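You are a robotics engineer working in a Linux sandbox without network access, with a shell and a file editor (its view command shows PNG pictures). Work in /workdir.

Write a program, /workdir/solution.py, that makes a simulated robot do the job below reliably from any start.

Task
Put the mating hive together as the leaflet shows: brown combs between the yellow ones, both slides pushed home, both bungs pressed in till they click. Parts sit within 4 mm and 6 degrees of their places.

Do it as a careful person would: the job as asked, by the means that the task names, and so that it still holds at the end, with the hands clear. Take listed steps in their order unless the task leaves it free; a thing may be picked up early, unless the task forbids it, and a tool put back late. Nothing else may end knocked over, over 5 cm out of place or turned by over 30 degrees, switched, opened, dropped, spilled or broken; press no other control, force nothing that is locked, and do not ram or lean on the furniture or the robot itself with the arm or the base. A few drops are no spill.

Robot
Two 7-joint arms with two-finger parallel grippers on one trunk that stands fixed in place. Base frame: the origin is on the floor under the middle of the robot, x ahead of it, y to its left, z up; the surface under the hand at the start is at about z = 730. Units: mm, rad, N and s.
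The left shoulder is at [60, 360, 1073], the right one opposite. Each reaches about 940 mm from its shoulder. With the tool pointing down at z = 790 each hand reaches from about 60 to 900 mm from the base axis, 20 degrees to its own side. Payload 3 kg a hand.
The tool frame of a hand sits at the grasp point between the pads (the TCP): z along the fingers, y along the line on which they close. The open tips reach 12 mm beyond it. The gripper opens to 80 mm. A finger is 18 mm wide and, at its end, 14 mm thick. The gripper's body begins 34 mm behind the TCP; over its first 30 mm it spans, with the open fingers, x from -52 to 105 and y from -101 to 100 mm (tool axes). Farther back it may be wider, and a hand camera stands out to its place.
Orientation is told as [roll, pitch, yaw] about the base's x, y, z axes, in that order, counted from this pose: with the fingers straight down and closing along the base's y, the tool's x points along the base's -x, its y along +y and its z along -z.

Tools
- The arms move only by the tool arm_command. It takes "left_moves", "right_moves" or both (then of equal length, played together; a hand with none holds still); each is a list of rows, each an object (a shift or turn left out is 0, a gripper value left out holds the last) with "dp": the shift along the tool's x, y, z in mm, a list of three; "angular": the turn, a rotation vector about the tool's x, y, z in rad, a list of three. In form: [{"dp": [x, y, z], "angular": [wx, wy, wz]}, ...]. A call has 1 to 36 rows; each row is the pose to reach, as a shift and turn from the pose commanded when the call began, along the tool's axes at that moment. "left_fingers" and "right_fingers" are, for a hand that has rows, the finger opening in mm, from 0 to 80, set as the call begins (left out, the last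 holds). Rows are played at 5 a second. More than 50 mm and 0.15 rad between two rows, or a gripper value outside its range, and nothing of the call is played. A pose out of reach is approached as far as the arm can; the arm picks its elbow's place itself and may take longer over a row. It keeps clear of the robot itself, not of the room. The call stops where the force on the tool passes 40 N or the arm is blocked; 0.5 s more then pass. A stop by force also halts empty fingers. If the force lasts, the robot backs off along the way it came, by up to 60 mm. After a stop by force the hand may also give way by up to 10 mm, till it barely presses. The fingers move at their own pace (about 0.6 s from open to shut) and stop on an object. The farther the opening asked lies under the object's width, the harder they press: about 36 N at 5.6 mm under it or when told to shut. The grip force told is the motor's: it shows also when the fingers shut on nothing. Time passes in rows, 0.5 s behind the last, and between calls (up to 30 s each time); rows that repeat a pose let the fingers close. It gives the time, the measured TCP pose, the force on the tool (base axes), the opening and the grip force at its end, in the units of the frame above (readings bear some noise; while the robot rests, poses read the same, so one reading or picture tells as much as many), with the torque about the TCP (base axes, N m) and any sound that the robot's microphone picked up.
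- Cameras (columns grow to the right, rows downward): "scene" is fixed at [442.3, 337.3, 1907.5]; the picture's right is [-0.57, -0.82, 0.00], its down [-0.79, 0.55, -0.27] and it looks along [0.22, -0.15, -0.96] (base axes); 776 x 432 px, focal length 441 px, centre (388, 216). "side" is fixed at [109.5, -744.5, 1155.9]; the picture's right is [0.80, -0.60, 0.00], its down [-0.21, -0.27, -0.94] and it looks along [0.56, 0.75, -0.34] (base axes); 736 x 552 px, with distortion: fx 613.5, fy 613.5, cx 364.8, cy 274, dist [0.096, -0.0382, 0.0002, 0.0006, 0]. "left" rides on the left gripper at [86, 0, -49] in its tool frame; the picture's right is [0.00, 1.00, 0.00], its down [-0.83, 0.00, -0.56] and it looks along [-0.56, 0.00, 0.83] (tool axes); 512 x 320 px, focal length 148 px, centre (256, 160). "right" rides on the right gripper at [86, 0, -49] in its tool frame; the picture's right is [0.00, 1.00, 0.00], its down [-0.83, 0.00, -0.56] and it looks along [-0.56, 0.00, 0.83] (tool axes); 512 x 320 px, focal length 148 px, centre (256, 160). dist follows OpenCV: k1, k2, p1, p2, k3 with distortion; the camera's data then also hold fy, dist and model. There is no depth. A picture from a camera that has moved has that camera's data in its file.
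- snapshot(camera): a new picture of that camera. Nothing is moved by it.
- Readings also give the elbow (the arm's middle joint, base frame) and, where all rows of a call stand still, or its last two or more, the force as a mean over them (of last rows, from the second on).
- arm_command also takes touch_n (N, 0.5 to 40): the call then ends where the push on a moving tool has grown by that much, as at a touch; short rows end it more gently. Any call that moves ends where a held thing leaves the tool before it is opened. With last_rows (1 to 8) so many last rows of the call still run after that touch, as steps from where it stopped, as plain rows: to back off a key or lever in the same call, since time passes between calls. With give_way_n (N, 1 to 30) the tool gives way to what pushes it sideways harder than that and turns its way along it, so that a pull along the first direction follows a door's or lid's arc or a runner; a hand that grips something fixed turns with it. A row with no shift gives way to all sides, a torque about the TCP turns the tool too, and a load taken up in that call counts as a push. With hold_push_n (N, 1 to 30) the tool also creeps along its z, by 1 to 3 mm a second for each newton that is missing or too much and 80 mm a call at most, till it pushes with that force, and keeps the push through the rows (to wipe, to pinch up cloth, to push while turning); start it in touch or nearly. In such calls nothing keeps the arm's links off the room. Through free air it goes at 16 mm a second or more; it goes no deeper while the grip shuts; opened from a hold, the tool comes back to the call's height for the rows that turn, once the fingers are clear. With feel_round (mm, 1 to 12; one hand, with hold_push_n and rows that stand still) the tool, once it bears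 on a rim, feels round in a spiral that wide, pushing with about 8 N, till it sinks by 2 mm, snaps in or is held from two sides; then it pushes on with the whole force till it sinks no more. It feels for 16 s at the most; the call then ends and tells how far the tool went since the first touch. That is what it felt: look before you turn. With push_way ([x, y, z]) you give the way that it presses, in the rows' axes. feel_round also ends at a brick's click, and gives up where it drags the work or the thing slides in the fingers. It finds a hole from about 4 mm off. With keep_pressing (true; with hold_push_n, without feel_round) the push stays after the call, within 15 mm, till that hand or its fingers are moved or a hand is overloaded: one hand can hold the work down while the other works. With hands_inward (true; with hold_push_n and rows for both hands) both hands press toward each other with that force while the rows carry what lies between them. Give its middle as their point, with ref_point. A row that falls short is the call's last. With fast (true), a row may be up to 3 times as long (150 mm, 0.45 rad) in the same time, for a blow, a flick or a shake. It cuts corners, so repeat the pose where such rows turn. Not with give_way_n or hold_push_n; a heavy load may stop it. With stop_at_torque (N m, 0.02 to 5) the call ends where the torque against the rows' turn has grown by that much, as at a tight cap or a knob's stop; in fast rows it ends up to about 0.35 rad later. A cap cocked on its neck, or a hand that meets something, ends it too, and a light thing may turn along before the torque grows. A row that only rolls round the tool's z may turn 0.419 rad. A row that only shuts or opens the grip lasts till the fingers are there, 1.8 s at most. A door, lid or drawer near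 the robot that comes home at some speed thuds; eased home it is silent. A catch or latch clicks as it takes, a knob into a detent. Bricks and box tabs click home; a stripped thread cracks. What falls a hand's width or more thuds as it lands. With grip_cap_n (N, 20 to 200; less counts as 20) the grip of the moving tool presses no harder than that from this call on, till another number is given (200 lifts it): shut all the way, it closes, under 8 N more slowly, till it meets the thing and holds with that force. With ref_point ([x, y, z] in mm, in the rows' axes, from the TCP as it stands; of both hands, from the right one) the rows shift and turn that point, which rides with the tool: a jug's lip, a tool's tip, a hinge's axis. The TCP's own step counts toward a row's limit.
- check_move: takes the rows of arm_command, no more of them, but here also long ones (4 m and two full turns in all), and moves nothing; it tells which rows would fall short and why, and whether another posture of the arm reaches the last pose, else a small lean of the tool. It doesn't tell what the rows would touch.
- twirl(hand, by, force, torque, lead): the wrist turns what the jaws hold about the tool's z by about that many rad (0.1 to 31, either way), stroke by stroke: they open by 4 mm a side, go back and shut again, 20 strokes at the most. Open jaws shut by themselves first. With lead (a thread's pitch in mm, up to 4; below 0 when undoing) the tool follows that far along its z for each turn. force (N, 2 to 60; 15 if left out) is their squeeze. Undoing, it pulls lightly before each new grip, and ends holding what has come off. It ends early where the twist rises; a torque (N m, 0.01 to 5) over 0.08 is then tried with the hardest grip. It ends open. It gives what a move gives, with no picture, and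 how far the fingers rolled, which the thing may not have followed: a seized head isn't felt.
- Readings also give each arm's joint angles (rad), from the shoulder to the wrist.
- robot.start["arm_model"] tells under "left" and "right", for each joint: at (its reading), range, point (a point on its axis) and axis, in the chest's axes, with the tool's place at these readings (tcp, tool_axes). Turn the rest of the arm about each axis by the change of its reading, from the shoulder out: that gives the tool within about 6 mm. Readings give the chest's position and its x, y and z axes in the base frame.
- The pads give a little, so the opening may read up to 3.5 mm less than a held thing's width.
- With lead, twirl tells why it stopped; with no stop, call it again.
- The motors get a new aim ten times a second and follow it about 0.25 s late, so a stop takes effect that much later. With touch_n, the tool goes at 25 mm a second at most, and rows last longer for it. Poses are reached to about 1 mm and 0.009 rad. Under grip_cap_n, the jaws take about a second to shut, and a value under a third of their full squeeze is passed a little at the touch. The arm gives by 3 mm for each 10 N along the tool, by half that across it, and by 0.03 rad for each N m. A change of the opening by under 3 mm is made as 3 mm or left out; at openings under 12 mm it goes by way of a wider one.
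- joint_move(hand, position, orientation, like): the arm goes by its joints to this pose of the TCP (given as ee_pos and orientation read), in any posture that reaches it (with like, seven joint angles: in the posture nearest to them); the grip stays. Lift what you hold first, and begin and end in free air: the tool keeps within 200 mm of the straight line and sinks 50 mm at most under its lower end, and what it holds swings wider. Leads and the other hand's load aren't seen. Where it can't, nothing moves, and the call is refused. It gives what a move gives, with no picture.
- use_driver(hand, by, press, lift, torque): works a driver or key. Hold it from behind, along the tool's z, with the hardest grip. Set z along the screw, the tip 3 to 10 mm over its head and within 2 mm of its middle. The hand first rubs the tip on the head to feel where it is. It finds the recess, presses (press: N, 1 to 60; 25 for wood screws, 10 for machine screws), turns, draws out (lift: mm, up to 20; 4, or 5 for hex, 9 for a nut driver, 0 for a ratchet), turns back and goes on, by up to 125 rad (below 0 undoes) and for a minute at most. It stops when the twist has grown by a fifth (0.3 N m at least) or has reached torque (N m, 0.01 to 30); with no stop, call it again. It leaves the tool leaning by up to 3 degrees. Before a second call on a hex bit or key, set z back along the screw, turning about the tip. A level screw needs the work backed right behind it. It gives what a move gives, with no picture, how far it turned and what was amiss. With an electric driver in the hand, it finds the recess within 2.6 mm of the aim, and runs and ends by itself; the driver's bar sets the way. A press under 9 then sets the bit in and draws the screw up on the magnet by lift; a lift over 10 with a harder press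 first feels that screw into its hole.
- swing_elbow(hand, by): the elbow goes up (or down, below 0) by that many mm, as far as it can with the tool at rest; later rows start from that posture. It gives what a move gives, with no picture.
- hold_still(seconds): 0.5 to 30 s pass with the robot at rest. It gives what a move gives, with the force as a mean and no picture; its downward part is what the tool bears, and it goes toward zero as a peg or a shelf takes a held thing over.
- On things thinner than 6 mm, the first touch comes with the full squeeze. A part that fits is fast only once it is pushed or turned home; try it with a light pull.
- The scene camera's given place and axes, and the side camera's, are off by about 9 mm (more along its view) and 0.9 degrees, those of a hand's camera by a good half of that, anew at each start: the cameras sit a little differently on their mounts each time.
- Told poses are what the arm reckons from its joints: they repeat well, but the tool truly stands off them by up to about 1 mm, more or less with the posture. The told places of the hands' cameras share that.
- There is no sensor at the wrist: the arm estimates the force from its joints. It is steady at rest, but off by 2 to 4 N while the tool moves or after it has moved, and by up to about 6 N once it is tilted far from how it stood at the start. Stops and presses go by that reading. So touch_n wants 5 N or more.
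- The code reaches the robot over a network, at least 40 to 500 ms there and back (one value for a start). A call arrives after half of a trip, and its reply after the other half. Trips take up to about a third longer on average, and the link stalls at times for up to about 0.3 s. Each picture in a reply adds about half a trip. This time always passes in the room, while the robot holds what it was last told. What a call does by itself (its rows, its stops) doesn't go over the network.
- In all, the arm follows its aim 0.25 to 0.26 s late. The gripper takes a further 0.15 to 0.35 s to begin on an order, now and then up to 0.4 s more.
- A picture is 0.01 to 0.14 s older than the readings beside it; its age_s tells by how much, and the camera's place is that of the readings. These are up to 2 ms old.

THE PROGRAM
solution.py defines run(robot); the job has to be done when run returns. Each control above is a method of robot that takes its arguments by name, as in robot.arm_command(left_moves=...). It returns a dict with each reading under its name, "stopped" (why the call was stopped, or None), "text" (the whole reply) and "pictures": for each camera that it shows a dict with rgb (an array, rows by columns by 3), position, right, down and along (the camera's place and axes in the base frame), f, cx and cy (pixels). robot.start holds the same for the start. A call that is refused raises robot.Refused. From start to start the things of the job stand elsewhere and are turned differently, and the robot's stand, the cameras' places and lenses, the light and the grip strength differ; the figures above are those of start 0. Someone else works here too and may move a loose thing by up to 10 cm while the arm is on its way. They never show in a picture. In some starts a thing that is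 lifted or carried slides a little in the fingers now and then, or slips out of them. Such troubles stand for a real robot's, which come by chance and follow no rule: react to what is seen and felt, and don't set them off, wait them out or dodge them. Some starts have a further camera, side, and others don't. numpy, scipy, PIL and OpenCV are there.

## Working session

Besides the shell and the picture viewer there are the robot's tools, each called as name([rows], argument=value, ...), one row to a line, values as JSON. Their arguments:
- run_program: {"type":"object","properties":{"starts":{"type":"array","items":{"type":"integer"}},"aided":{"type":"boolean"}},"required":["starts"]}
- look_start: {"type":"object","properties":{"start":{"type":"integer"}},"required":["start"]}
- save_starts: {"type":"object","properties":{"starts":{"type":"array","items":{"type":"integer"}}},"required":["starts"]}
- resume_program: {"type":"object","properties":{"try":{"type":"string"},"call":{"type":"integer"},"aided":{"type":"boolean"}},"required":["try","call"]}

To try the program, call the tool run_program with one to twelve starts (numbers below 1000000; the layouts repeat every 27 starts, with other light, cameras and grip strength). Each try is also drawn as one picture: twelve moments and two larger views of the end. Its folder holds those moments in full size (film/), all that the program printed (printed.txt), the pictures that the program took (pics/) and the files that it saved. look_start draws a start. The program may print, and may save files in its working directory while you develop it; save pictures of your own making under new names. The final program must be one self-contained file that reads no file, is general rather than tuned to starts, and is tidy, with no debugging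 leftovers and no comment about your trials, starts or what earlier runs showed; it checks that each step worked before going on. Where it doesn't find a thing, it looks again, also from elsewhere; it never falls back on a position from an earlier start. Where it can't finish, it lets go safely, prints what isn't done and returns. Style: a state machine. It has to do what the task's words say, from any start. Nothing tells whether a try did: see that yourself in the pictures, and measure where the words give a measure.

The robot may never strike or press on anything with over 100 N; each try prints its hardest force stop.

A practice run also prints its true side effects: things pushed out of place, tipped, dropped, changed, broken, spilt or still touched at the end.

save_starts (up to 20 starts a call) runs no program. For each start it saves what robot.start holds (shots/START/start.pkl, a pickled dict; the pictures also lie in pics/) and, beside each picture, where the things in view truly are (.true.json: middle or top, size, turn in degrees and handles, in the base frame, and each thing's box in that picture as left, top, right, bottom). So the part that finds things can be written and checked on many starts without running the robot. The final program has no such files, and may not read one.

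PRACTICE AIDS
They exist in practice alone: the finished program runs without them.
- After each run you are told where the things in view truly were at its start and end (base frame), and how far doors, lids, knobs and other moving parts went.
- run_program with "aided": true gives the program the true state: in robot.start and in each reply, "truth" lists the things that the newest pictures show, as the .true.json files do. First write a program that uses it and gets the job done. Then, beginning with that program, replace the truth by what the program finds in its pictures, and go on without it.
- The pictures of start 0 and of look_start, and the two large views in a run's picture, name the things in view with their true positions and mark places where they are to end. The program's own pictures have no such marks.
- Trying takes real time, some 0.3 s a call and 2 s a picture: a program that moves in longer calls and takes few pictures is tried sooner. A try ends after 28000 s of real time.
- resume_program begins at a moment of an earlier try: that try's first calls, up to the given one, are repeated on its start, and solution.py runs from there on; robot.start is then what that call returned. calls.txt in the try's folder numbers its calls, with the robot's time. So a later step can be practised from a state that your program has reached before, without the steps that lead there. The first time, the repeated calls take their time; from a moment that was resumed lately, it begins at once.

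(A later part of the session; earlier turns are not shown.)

```bash
cd /workdir && cat src/g_bench.py src/d_hunt.py; cat dev/dbg2.py
```

```text
# ----------------------------------------------------------------- the bench

# How a part may have slid or swung between the pads, in the tool's frame.
SLIPS = ([shift(x, 0, z) for x, z in ((-4, 0), (4, 0), (-9, 0), (9, 0), (0, 5), (0, 10))]
         + [shift(z=z) @ turn("y", angle) for angle in (-16, -7, 7, 16) for z in (0, 5)])


class Lost(Exception):
    """A thing isn't where it was thought to be."""

    def __init__(self, thing):
        super().__init__(f"the {thing.kind} isn't where it was")
        self.thing = thing


def jolts(pose):
    """Shifts by which a thing at that pose may have been knocked aside."""
    ways = [apply(turn("z", yaw_of(pose) + angle), [1, 0, 0]) for angle in (0, 90, 180, 270)]
    return [shift(*way * distance) for way in ways for distance in (8, 16)]


def in_fingers(thing):
    """The prior for a held thing: it can slide and turn only in the plane of the pads."""
    return stiffness(thing.pose, (3, 0.8, 3), (1, 3, 0.8))


def untouched(thing):
    """The prior for a thing that has hardly moved, so that a poor view can't undo a good one."""
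    return stiffness(thing.pose, (0.4, 0.4, 0.05), (0.03, 0.03, 0.2))


def gripped(pose, grip):
    """The pose in the tool's frame that a thing at that pose takes when the jaws shut on it."""
    slack = untwist(pose @ grip.pose) * [1, 0, 1, 0, 1, 0]
    return twist(slack) @ inverse(grip.pose)


class Bench:
    """What is known of the things on the bench."""

    def __init__(self):
        self.things = []

    def all(self, kind):
        return [thing for thing in self.things if thing.kind == kind]

    @property
    def standing(self):
        return [thing for thing in self.things if not thing.hand]

    @property
    def held(self):
        return next((thing for thing in self.things if thing.hand and not thing.host), None)

    def relocate(self, thing, pose):
        """Puts a thing at that pose; what it carries goes along."""
        moved = pose @ inverse(thing.pose)
        for member in family(thing, self.things):
            member.pose = moved @ member.pose

    def hand_over(self, thing, pose, hand=None, host=None):
        """Notes that a thing, with what it carries, is now at that pose in a hand, or on a host or the bench."""
        self.relocate(thing, pose)
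        thing.host, thing.rests = host, False
        for member in family(thing, self.things):
            member.hand = hand

    def _fit(self, thing, views, spans, starts, prior, favour=0.0):
        """Takes the best of the fits from these starting poses; the first one is favoured by that much."""
        results = []
        for start in starts:
            self.relocate(thing, start)
            fit({thing: prior(thing)}, views, self.things, spans)
            results.append((thing.match + thing.weakest + favour * (not results), thing.match, thing.weakest, thing.pose))
            thing.pose = start
        _, thing.match, thing.weakest, pose = max(results, key=lambda result: result[0])
        self.relocate(thing, pose)

    def measure(self, thing, views, spans=(6, 3, 2), guesses=(), favour=0.0):
        """Corrects the pose of a standing thing from these views; raises Lost if they don't show it."""
        before = thing.pose
        if thing.rests and lean_of(before) < 5:
            before = on_table(*before[:2, 3], yaw_of(before))
        self._fit(thing, views, spans, [before, *guesses], loose, favour)
        if thing.weakest < 0.5 and (not thing.host or thing.kind == "crown"):
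            starts = [thing.pose] + [jolt @ thing.pose for jolt in jolts(thing.pose)]
            self._fit(thing, views, spans, starts, loose, 0.12 * bool(thing.host))
        plausible = thing.match > 0.45 and (thing.seen > 200 or max(apart(before, thing.pose)) < 2.5)
        least = (0.27 if thing.host else 0.33 if plausible else 0.39) - 0.07 * thing.false_alarms
        if thing.weakest < least or thing.match < 0.25 < thing.seen / 40:
            self.relocate(thing, before)
            raise Lost(thing)
        moved = np.linalg.norm(thing.middle - apply(before, thing.shape.middle))
        if thing.seen < 15 or thing.grain > 3.2 and moved < 3 * thing.grain and not thing.host:
            self.relocate(thing, before)  # Too little of it shows, or too far off, to tell this from the camera's own error.
        elif thing.rests:
            self._has_stayed(thing, views, before, untouched, 0.1)

    def _has_stayed(self, thing, views, before, prior, margin):
        """Gives up a new fit for one close to the pose before, unless the new one is by that margin better."""
        pose, match, weakest = thing.pose, thing.match, thing.weakest
        self._fit(thing, views, (2,), [before], prior)
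        if (match - thing.match) / 2 + weakest - thing.weakest < margin:
            return True
        self.relocate(thing, pose)
        thing.match, thing.weakest = match, weakest
        return False

    def measure_held(self, thing, views, margin):
        """Corrects the pose of a thing between the fingers, if another one fits by that margin better."""
        before = thing.pose
        self._fit(thing, views, (5, 3, 2), [before], in_fingers)
        if thing.match < 0.6 or thing.weakest < 0.42:
            first, score = thing.pose, thing.match + thing.weakest
            self._fit(thing, views, (4, 2), [slip @ before for slip in SLIPS], in_fingers)
            if thing.match + thing.weakest < score + 0.1:
                self._fit(thing, views, (2,), [first], in_fingers)
        if margin and self._has_stayed(thing, views, before, lambda _: stiffness(before, 0.5, 0.5), margin):
            self.relocate(thing, before)

    def locate(self, thing, views, spans=(6, 3, 2), place=None):
        """Measures a thing after what it stands on, trying it also all along the last of its way into that place."""
        if thing.host:
            self.locate(thing.host, views, spans)
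        guesses = [place.at(place.outward * out) for out in (0, 5, 10, 15)] if place else []
        if place and thing.kind in FRAMES:  # One that is in line with its notches has dropped into them.
            thing.pose, guesses[0] = guesses[0], thing.pose
        if thing.kind == "gate" and not (thing.host or thing.rests):  # From afar, its tab may have been overlooked.
            flipped = (thing.pose @ about([0, 0, 37], turn(axis, 180)) for axis in "xyz")
            guesses = [pose for pose in flipped if apply(pose, thing.shape.corners)[:, 2].min() > TABLE - 5]
        # A small part's height shows poorly from above, so it takes a clearly better fit to overrule the expected one.
        favour = 0.25 * bool(place and thing.kind not in ("floor", "crown"))
        self.measure(thing, views, (3, 2) if thing.host else spans, guesses, favour)

    def _upright(self, thing, finder, radius, places):
        """The best candidate for a lost thing: in one of these places, or standing within that radius of where it was."""
        likely = [Thing(thing.kind, thing.pose, thing.rests, thing.host)] + [
            Thing(thing.kind, place.at(), not place.host and stands_on_bench(place.pose), place.host) for place in places]
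        found = finder.best(likely, (5, 3, 2))
        if found and found.weakest > 0.5:
            return found
        return max(found, finder.find(thing.kind, np.r_[thing.middle[:2], radius]), key=credit)

    def _adopt(self, thing, found):
        flips = FLIPS if thing.kind in ("rack", "block", "crown") else FLIPS[:1]
        thing.false_alarms = thing.false_alarms + 1 if np.linalg.norm(found.middle - thing.middle) < 4 else 0
        self.relocate(thing, min((found.pose @ flip for flip in flips), key=lambda pose: apart(pose, thing.pose)[1]))
        thing.rests, thing.host, thing.match, thing.weakest = found.rests, found.host, found.match, found.weakest

    def find_again(self, thing, views, radius, least, places=()):
        """Searches these views for a thing that may have been moved; gives whether it is found."""
        found = self._upright(thing, Finder(views, without(self.standing, *family(thing, self.things))), radius, places)
        if found and found.weakest >= least:
            self._adopt(thing, found)
        return bool(found and found.weakest >= least)

    def find_fallen(self, thing, views, radius, places):
        """Puts a part that may have fallen over where it most likely lies; gives whether that is certain."""
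        finder = Finder(views, without(self.standing, *family(thing, self.things)))
        upright = self._upright(thing, finder, radius, places)
        seeds = [place.at() for place in places] + ([upright.pose] if upright else [])
        found = Hunt(thing.kind, views, finder.known).find(thing.pose, radius, seeds)
        certain = found.match + found.weakest > 1.12 and found.paint > (0.3 if thing.kind == "bung" else 0.6)
        sideways = thing.kind == "grid" and certain and lean_of(found.pose) > 45
        if upright and upright.match + upright.weakest > found.match + found.weakest - 0.1 and not sideways:
            if np.linalg.norm(upright.middle - found.middle) < 15 or not certain and upright.host and thing.kind != "bung":
                found, certain = upright, certain or upright.weakest > 0.5
        self._adopt(thing, found)
        return certain


class Hunt:
    """Searches for a fallen thing, however it lies, by the colours and edges that the known things don't explain."""

    def __init__(self, kind, views, known):
        self.kind, self.shape, self.views, self.known = kind, SHAPES[kind], views, known
        self.random = np.random.default_rng(0)
        self.skin = self.random.permutation(len(self.shape.skin))[:70]
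        self.rims = self.random.permutation(np.flatnonzero(np.prod(self.shape.edge_sides, 1).sum(1) < 0.85))[:70]
        grids = [np.stack(np.meshgrid(*(np.arange(0, n, 2.0) for n in view.size)), -1) for view in views]
        casts = [[a.reshape(grid.shape[:2]) for a in view.cast(known, grid.reshape(-1, 2))[:2]] for view, grid in zip(views, grids)]
        self.reaches, colours = zip(*casts)
        self.stains = self._stains(colours)
        self.lines = [self._lines(view, *cast) for view, cast in zip(views, casts)]

    def _stains(self, colours):
        """How much likelier each pixel's colour is on the fallen thing than on what should be there."""
        pitch = np.array([0.1, 0.025, 0.05]) * (2 if self.kind in ("gate", "grid", "roof") else 1)
        cells = [(colour, *np.clip(cv2.blur(view.logs, (3, 3))[::2, ::2] / pitch + 16.5, 0, 31).astype(int).transpose(2, 0, 1))
                 for view, colour in zip(self.views, colours)]
        tally = np.zeros((len(COLOURS), 32, 32, 32))
        for cell in cells:
            np.add.at(tally, cell, 1)
        usual = gaussian_filter(tally, (0, 1, 1, 1)) / (tally.sum((1, 2, 3), keepdims=True) + 1)
        grid, own = (np.moveaxis(np.indices((32, 32, 32)), 0, -1) - 16) * pitch, 0
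        for k, (name, (mean, spread)) in enumerate(PAINTS.items()):
            misses = ((grid - mean) / spread) ** 2
            usual[k] *= np.exp(-misses[..., 1:].sum(-1) / 4)
            own = own + (name in LOOKS[self.kind]) * np.exp(-misses.sum(-1) / 2) * (pitch / spread).prod() / 16
        evidence = (own - usual - 1e-6) / (own + usual + 1e-5)
        evidence[ROBOT] = 0
        return [evidence[cell] for cell in cells]

    def _lines(self, view, reach, colour):
        """The edges that aren't those of known things: complex numbers whose angle is twice the edge's."""
        slopes = [cv2.Sobel(view.logs * np.float32([1, 2.5, 1.5]), -1, dx, 1 - dx) / 8 for dx in (1, 0)]
        lines = -((slopes[0] + 1j * slopes[1]) ** 2).sum(2)
        lines /= abs(lines) + 0.03 ** 2
        lines = gaussian_filter(lines, 1.3)[::2, ::2]
        known = sum(cv2.morphologyEx(np.float32(layer), cv2.MORPH_GRADIENT, np.ones((3, 3))) for layer in (colour, np.log(reach) * 8))
        if self.kind == "bung":  # It has no long straight edges.
            lines *= 1.5 * np.clip(1.05 - abs(gaussian_filter(lines, 4)) / (gaussian_filter(abs(lines), 4) + 1e-3), 0, 0.67)
        return lines * np.where(known > 0.9, 0.2, 1) * (colour != ROBOT)

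    def _shown(self, points):
        """For each view: the points' pixels, their cells in its maps, the ways to it, and how much each counts."""
        for view, reach in zip(self.views, self.reaches):
            pixels, inside = view.project(points)
            cells = tuple(np.moveaxis((pixels[..., ::-1] * inside[..., None] / 2 + 0.5).astype(int), -1, 0))
            way = view.pose[:3, 3] - points
            distance = np.sqrt(np.einsum("...i,...i", way, way))
            yield pixels, cells, way / distance[..., None], (inside & (distance < reach[cells] + 3)) * 250 / np.maximum(distance, 250)

    def _score(self, middles, turns, edges=1.0):
        shape, axes = self.shape, turns.as_matrix().transpose(0, 2, 1)
        skin, normals = (shape.skin[self.skin] - shape.middle) @ axes + middles[:, None], shape.skin_normals[self.skin] @ axes
        score = -np.maximum(TABLE - skin[..., 2].min(1), 0) / 40
        for stains, (_, cells, ways, weight) in zip(self.stains, self._shown(skin)):
            score += (stains[cells] * weight * np.maximum(np.einsum("...i,...i", ways, normals), 0)).mean(1) * (0.3 if self.kind == "bung" else 1)
        if edges:
            rims = (shape.edge_points[self.rims] - shape.middle) @ axes + middles[:, None]
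            ahead = rims + shape.edge_ways[self.rims] @ axes
            sides = [shape.edge_sides[self.rims, k] @ axes for k in (0, 1)]
            for view, lines, (pixels, cells, ways, weight) in zip(self.views, self.lines, self._shown(rims)):
                along = (view.project(ahead)[0] - pixels) @ [1, -1j]
                facing = np.maximum(*(np.einsum("...i,...i", ways, side) for side in sides)) > 0
                score += edges * (((lines[cells] * along ** 2).real / (abs(along) ** 2 + 0.01) - 0.08) * weight * facing).mean(1)
        return score

    def poses(self, last, radius, likely, count=1600):
        """The poses round the last known one that explain the most, by a random search that narrows down."""
        shape, random = self.shape, self.random
        points = np.r_[last[:2, 3], TABLE + 80] + random.uniform(-1, 1, (200000, 3)) * (radius, radius, 80)
        points = points[points[:, 0] > MAP_X[0] + 30]
        maps = [gaussian_filter(abs(lines), 2) * 3 + stains * 0.3 if self.kind == "bung" else stains for lines, stains in zip(self.lines, self.stains)]
        promise = sum(layer[cells] * weight for layer, (_, cells, _, weight) in zip(maps, self._shown(points)))
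        middles = random.permutation(points[np.argsort(-promise)[:int(count * shape.radius / 10)]])[:count]
        quats = Rotation.from_matrix(last[:3, :3]).as_quat() + random.normal(size=(count, 4)) * np.geomspace(0.1, 10, count)[:, None]
        for k, pose in enumerate(likely):
            middles[k::12] = apply(pose, shape.middle) + random.normal(size=middles[k::12].shape) * 12
            quats[k::12] = Rotation.from_matrix(pose[:3, :3]).as_quat() + random.normal(size=quats[k::12].shape) * 0.08
        turns = Rotation.from_quat(quats)
        for stage, spread in enumerate((1.0, 0.6, 0.35, 0.2, 0.1)):
            edges = stage / 2 + (self.kind == "bung")
            scores = self._score(middles, turns, edges)
            for _ in range(12 + 14 * stage):
                steps = random.normal(size=(len(scores), 6)) * spread * random.random((len(scores), 1))
                trial = middles + steps[:, :3] * shape.radius / 3, Rotation.from_rotvec(steps[:, 3:] / 2) * turns
                tried = self._score(*trial, edges)
                better = (tried > scores)[:, None]
                middles, scores = np.where(better, trial[0], middles), np.maximum(scores, tried)
                turns = Rotation.from_quat(np.where(better, trial[1].as_quat(), turns.as_quat()))
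            keep, quats = [], turns.as_quat()
            for k in np.argsort(-scores):  # The best ones go on, but only a few at each spot and none twice.
                near = np.linalg.norm(middles[keep] - middles[k], axis=1) < shape.radius / 2
                if near.sum() < len(scores) / 8 and not (near & (abs(quats[keep] @ quats[k]) > 0.99)).any():
                    keep.append(k)
            keep = keep[:len(scores) // 2]
            middles, turns = middles[keep], turns[keep]
        return [frame(middle, axes) @ shift(*-shape.middle) for middle, axes in zip(middles, turns.as_matrix())]

    def _merit(self, pose):
        return self._score(apply(pose, [self.shape.middle]), Rotation.from_matrix(pose[None, :3, :3]))[0]

    def rated(self, pose):
        """A candidate that is fitted from that pose, after how well its edges and paints hold, less what it overlaps."""
        thing = Thing(self.kind, pose)
        fit({thing: stiffness(pose, 8, 10)}, nearest_views(self.views, thing, 5), self.known + [thing], (7, 4, 2))
        thing.paint = self._merit(thing.pose)
        overlap = -min(gap(self.shape, thing.pose, other.shape, other.pose, 0) for other in self.known)
        newness = max(thing.paint + 0.2, 0.01) ** (1.0 if self.kind == "bung" else 0.3)
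        return (thing.match + thing.weakest) * newness * thing.seen ** 0.15 * 0.95 ** max(overlap - 3, 0), thing

    def _pattern(self, pose):
        """How much more like its rim a queen grid at that pose shows on its top band and cross bar than on its slots."""
        y, z = np.mgrid[-49:50:1.75, 3:102:1.75].reshape(2, -1)
        rim, solid, total = np.maximum(abs(y), abs(z - 52)) > 46, (z > 86) | (abs(z - 47) < 3), 0.0
        for view, (pixels, _, ways, weight) in zip(self.views, self._shown(apply(pose, np.c_[0 * y, y, z]))):
            colours, weight = read(view.logs, pixels[None])[0] * (0.4, 1, 1), weight * (ways @ pose[:3, 0]) ** 2
            if (weight[rim] > 0).any():
                unlike = np.minimum(np.linalg.norm(colours - np.median(colours[rim & (weight > 0)], 0), axis=1), 0.4)
                total += (np.average(unlike, weights=weight * ~rim + 1e-9) - unlike) @ (weight * (solid & ~rim))
        return total

    def find(self, last, radius, likely=()):
        """The best candidate within that radius of the last known pose."""
        pool = [self.rated(pose) for pose in self.poses(last, radius, likely)[:40]]
        for count in (4, 2, 1):
            pool.sort(key=lambda entry: -entry[0])
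            for _, thing in pool[:count]:
                turned = [thing.pose @ about(self.shape.middle, frame([0, 0, 0], axes)) for axes in Rotation.create_group("O").as_matrix()]
                jolted = [thing.pose @ about(self.shape.middle, twist(self.random.normal(size=6) * (4, 4, 4, 0.1, 0.1, 0.1))) for _ in range(4)]
                pool += map(self.rated, sorted(turned, key=self._merit)[-8:] + jolted)
        thing = max(pool, key=lambda entry: entry[0])[1]
        if self.kind == "grid":  # Its outline is all but square.
            turned = [thing.pose @ about(self.shape.middle, turn("x", angle)) for angle in (0, 90, 180, 270)]
            thing = self.rated(max(turned, key=self._pattern))[1]
        elif self.kind == "bung":  # It is round, so its x axis can be taken to point downward.
            thing.pose = min((thing.pose @ turn("z", angle) for angle in range(0, 360, 2)), key=lambda pose: pose[2, 0])
        thing.rests = stands_on_bench(thing.pose)
        return thing

# ---- development harness
import re,sys,pickle,time,json,os,traceback
KIND={'hive body':'body','floor slide':'floor','entrance slide':'gate','queen grid':'grid','syrup feeder':'feeder','foundation frame':'foundation','comb frame':'comb','crown board':'crown','hive roof':'roof','cork bung':'bung','slotted block':'block','frame rack':'rack'}
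class D: n=0;log=[];truth=[];job=None;clock=0;base=0;last={}
def fmt(T): return '(%.1f %.1f %.1f y%.1f l%.1f)'%(*T[:3,3],yaw_of(T),lean_of(T))
def freeze(things): return [(t.kind,t.pose,t.rests,things.index(t.host) if t.host in things else None,t.hand) for t in things]
def thaw(L):
    th=[Thing(k,p,r) for k,p,r,_,_ in L]
    for t,e in zip(th,L): t.host=None if e[3] is None else th[e[3]];t.hand=e[4]
    return th
class Spy:
    def __init__(s,robot): s.r=robot;s.start=robot.start;s.Refused=robot.Refused
    def __getattr__(s,name):
        def call(**k):
            if D.n>CFG.get('calls',1300) or D.clock>CFG.get("clock",2800) or time.process_time()>2000: raise SystemError('WATCHDOG')
            D.n+=1;r=getattr(s.r,name)(**k);D.clock=r.get('clock',D.clock)
            L=r.get('truth');L=L['things'] if isinstance(L,dict) else L
            if name=='snapshot' and L:
                if D.last.get('n')!=D.n-1:D.truth=[]
                D.truth+=[t for t in L if t not in D.truth];D.last['n']=D.n
            if name=='arm_command':
                h='left' if 'left_moves' in k else 'right'
                ex=[l[:170] for l in r['text'].splitlines() if not l.startswith(('stops so far','left_','right_','clock','chest','left j','right j')) and l.strip()];ex=[re.sub('the force on the tool changed by as much.*','TOUCH',l) for l in ex]
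                o={a:b for a,b in k.items() if 'moves' not in a and a!='push_way'}
                print('     #%d %.0fs %s %dr %s %s F%s op%.1f'%(D.n,D.clock,h[0],len(k[h+'_moves']),o or '',r[h+'_ee_pos'],r[h+'_wrist_force'],r[h+'_opening']),ex or '','q%.1f,%.1f'%tuple(r[h+'_joint angles'][0:3:2]) if abs(r[h+'_joint angles'][2])>1 else '')
            elif name!='snapshot':print('     #%d NOTE'%D.n,name,r[k['hand']+'_joint angles'],r['stopped'])
            return r
        return call
_snap=Arms.snapshot
def snapshot(self,camera):
    v=_snap(self,camera)
    e=dict(camera=camera,told=v.told,f=v.f,centre=v.centre,tools=v.tools,openings=v.openings,rgb=v.raw,mounts=dict(v.mounts),clock=D.clock,call=D.n,truth=list(D.truth),things=freeze(D.job.bench.things))
    os.makedirs('views',exist_ok=True);pickle.dump(e,open('views/%d.pkl'%D.n,'wb'));v.n=D.n
    return v
Arms.snapshot=snapshot
_vi=View.__init__
def vi(self,camera,picture,*a):
    _vi(self,camera,picture,*a);self.raw=picture['rgb']
View.__init__=vi
def versus(t,pose):
    m=apply(pose,t.shape.middle);c=[u for u in D.truth if KIND.get(u['name'])==t.kind]
    if not c:return ''
    u=min(c,key=lambda u:np.linalg.norm(m-u['centre']))
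    return 'err%s yaw%d/%d tilt%d'%((m-u['centre']).round(1),yaw_of(pose),u['yaw'],u['tilt'])
def spy_measure(name):
    f=getattr(Bench,name)
    def measure(self,t,views,*a,**k):
        b=t.pose
        try: return f(self,t,views,*a,**k)
        finally:
            d=apply(t.pose,t.shape.middle)-apply(b,t.shape.middle)
            print('   see v%s %s%s m%.2f w%.2f n%d g%.1f d%s %.1fdeg %s'%([v.n for v in views][-2:],t.kind,'(held)'*bool(t.hand),t.match,t.weakest,t.seen,t.grain,d.round(1),apart(b,t.pose)[1],versus(t,views[0].place(t))))
    setattr(Bench,name,measure)
spy_measure('measure');spy_measure('measure_held')
_ff=Bench.find_fallen
def find_fallen(self,t,views,*a):
    r=_ff(self,t,views,*a);print('   fallen v%s'%[v.n for v in views],t.kind,fmt(t.pose),'m%.2f w%.2f p%.2f'%(t.match,t.weakest,D.p),versus(t,t.pose),r);return r
Bench.find_fallen=find_fallen
_hf=Hunt.find
def hf(self,*a):
    r=_hf(self,*a);D.p=r.paint;return r
Hunt.find=hf
def wrap_state(st):
    f=getattr(Job,st.name.lower())
    def g(self):
        D.tr=getattr(D,'tr',0)+1
        if D.tr>900 or self.step.setbacks>CFG.get('sb',4): raise SystemError('WATCHDOG')
        print('%s [%s] #%d %.0fs cpu%.0f'%(st.name,self.step.name,D.n,D.clock,time.process_time()))
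        if st is State.PLAN or st is State.CHOOSE:
            th=self.bench.things;os.makedirs('state',exist_ok=True)
            pickle.dump(dict(things=freeze(th),steps=[(th.index(s.thing) if s.thing in th else None,s.done) for s in self.steps],clicked=[s.clicked for s in self.steps],reviews=list(self.reviews),edge=Planner.edge,mounts=dict(self.arms.mounts)),open('state/%d.pkl'%D.n,'wb'))
            if st is State.PLAN and CFG.get('stop')==self.step.name and self.next_step() is self.step:return State.END
        if st is State.RECOVER:
            self.arms.snapshot('scene');D.truth=D.truth[:];print('   TRUE',[(KIND.get(u['name']),u['centre'],u['yaw'],u['tilt']) for u in D.truth if KIND.get(u['name'],'') in(self.step.kind,self.lost and self.lost.kind)])
        r=f(self)
        if st is State.PLAN and isinstance(self.move,Pull):
            m=self.move;print('   plan PULL',m.thing.kind,m.hand,fmt(m.thing.pose),m.point.round(),m.way.round(),'tilt %.0f'%(180-lean_of(m.press)))
        if st is State.PLAN and isinstance(self.move,Transfer):
            m=self.move;print('   plan',m.thing.kind,m.hand,fmt(m.thing.pose),'->',fmt(m.place.at()),'grip',m.grip.pose[:3,3].round(),'cant %d'%m.grip.cant if m.grip.cant else '','tilt %.0f'%(180-lean_of(m.place.at()@m.grip.pose)))
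        if st is State.SEARCH and self.lost:print('   found',self.lost.kind,fmt(self.lost.pose),'m%.2f w%.2f'%(self.lost.match,self.lost.weakest),versus(self.lost,self.lost.pose))
        if st is State.SURVEY:
            for t in self.bench.things:print('   ',t.kind,fmt(t.pose),'m%.2f w%.2f p%.2f'%(t.match,t.weakest,t.paint),versus(t,t.pose))
        return r
    setattr(Job,st.name.lower(),g)
for _s in State:
    if _s is not State.END:wrap_state(_s)
_sd=Step.seated
def seated(self,*a):
    r=_sd(self,*a);print('   miss %s out %.1f aside %.1f deg %.1f'%(self.kind,*self.misses()),r);return r
Step.seated=seated
def run(robot):
    sys.stdout=open('log.txt','w',buffering=1);np.set_printoptions(suppress=True,linewidth=200)
    job=D.job=Job(Spy(robot));state=State.SURVEY
    if CFG.get('resume') and robot.start['clock']>1:
        d,n=CFG['resume'];D.n=n;S=pickle.load(open('/workdir/%s/state/%d.pkl'%(d,n),'rb'))
        th=job.bench.things=thaw(S['things']);job.arms.mounts.update(S['mounts']);state=State.CHOOSE
        for s,(i,done),c in zip(job.steps,S['steps'],S.get('clicked',[True]*13)):s.thing=None if i is None else th[i];s.done=done;s.clicked=c and s.thing is not None
        job.reviews=S.get('reviews',job.reviews);Planner.edge=S.get('edge',511.)
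    try: job.run(state)
    except Exception: print(traceback.format_exc())
```

```bash
cd /workdir && sleep 200; cat /tmp/tp.time; cat /tmp/tp.out | cut -c1-230
```

```text
real	3m22.578s
user	6m21.423s
sys	0m2.242s
0 flR22~1.0 Pl28 gaL15 B[gr]l(760,10,-80) roR-20 3s/1
1 B[fl]l(834,19,-115) B[fl]l(810,20,-95) flR22~0.7 Pr28 gaL25 B[gr]l(770,10,-80) roR10~1.0 5s/1
2 B[fl]l(870,-10,180) B[fl]r(830,-10,-95) relay[fl]l(601,0) flR22~1.1 Pr28 B[ga]r(820,0,-90) gaL5 B[gr]r(730,-10,-90) pull36@0(-54,25) roR10 32s/12
3 B[fl]l(891,44,180) B[fl]l(899,18,-140) B[fl]r(830,-10,-90) flL22~0.9 Pl16 flipr gaL55~0.7 B[gr]r(730,-10,-90) pull-24@0(-18,8) roR-30 7s/1
4 flR22~0.7 Pr28 gaL5~1.2 B[gr]l(730,30,-95) roR10~0.7 3s/1
5 B[fl]r(860,-100,-65) B[fl]r(820,-80,-90) Pl28 gaL35~0.7 B[gr]r(750,-90,-100) crL-10~0.7 roR-20~0.6 4s/1
6 flR22~0.9 Pr28 gaL25~0.9 B[gr]r(740,10,-100) roR10~0.7 2s/1
7 B[fl]l(890,30,180) B[fl]l(810,20,-100) flR22~0.5 Pr28 B[ga]l(810,30,-90) gaL15 B[gr]l(770,10,-80) pull-36@0(-72,-33) roR-30 8s/1
8 relay[fl]l(601,0) flR22~1.1 Pr28 B[ga]r(820,-20,-90) gaL35 B[gr]r(740,-30,-95) roR-10~0.9 4s/1
9 Pl28 flipr gaL45 B[gr]r(730,-70,-90) pull-36@0(-72,33) roR0 7s/3
10 B[fl]l(860,26,-120) B[fl]r(820,30,-100) flR22~0.6 Pr28 B[ga]l(830,-10,-85) gaL25 B[gr]r(790,0,-85) coL10~0.5 roR-30~0.7 8s/2
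11 B[fl]l(840,30,-105) flR22~0.5 Pr28 B[ga]r(840,-10,-90) gaL45~0.9 B[gr]l(730,20,-90) roR-30~1.3 7s/2
12 flL22~0.6 Pl28 B[ga]r(850,-80,-80) relay[ga]r(556,19) flipr gaL55 B[gr]r(710,-50,-85) roR-20 41s/33
13 Pr28 flipr gaL35~0.9 B[gr]l(730,70,-90) pull24@0(-90,-42) roR10 9s/4
14 Pr28 B[ga]l(820,60,-90) relay[ga]l(556,19) flipr gaL55 B[gr]l(730,10,-90) pull24@-70(-64,-76) roR-30 46s/34
15 flL22~0.9 Pl16 B[ga]r(850,-50,-85) flipr gaL55~0.7 B[gr]r(750,-60,-85) roR-10 37s/33
16 flR22~1.3 Pr16 gaL15 B[gr]l(740,0,-95) pull-36@0(-25,30) roR-30 4s/1
17 B[fl]l(890,10,175) B[fl]l(889,10,-135) B[fl]r(820,0,-90) flL22~1.3 Pl16 B[ga]r(810,20,-95) relay[ga]r(570,33) flipr gaL55~0.9 B[gr]l(750,-30,-95) pull-24@-69(-36,16) roR-30 60s/46
18 flR22~1.1 Pr16 relay[ga]l(608,32) gaL35 B[gr]l(730,-10,-90) pull-36@0(-80,0) roR10 7s/3
19 flL22~1.0 Pl16 flipr gaL35 B[gr]r(730,10,-90) pull36@0(-36,16) roR-30 5s/1
20 flL22~2.0 Pl28 flipr gaL45 B[gr]l(730,-10,-90) pull36@0(-90,-42) roR10~0.7 10s/5
21 flR22~0.8 Pl28 B[ga]l(840,-10,-85) gaL-70~0.9 B[gr]l(730,-30,-90) pull36@0(-38,-45) roR-20~0.6 9s/4
22 flR22~1.3 Pl28 relay[ga]r(556,19) flipr gaL55 B[gr]l(730,-10,-90) pull24@0(-20,0) roR-30~0.5 9s/4
23 flR22~0.7 Pr28 relay[ga]l(608,32) gaL35 B[gr]l(730,70,-90) pull-36@-69(-100,0) roR-30 10s/6
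24 flR22~0.8 Pr28 B[ga]l(830,-10,-85) gaL25 B[gr]r(730,-20,-90) roR-30~0.7 6s/2
25 flR22~1.1 Pl28 gaL25 B[gr]l(730,-10,-90) pull-36@0(-72,33) roR10 8s/4
26 B[fl]r(850,-20,-90) flL22~0.7 Pl16 B[ga]r(840,-20,-80) gaL15 B[gr]l(780,-30,-105) buR15~0.9 pull24@70(-108,-50) roR10 20s/9
```

```bash
cd /workdir && ./mk2 "dict(calls=1400, sb=12, clock=3200)" && cp -r src src_bak_6
```

```text
(no output)
```

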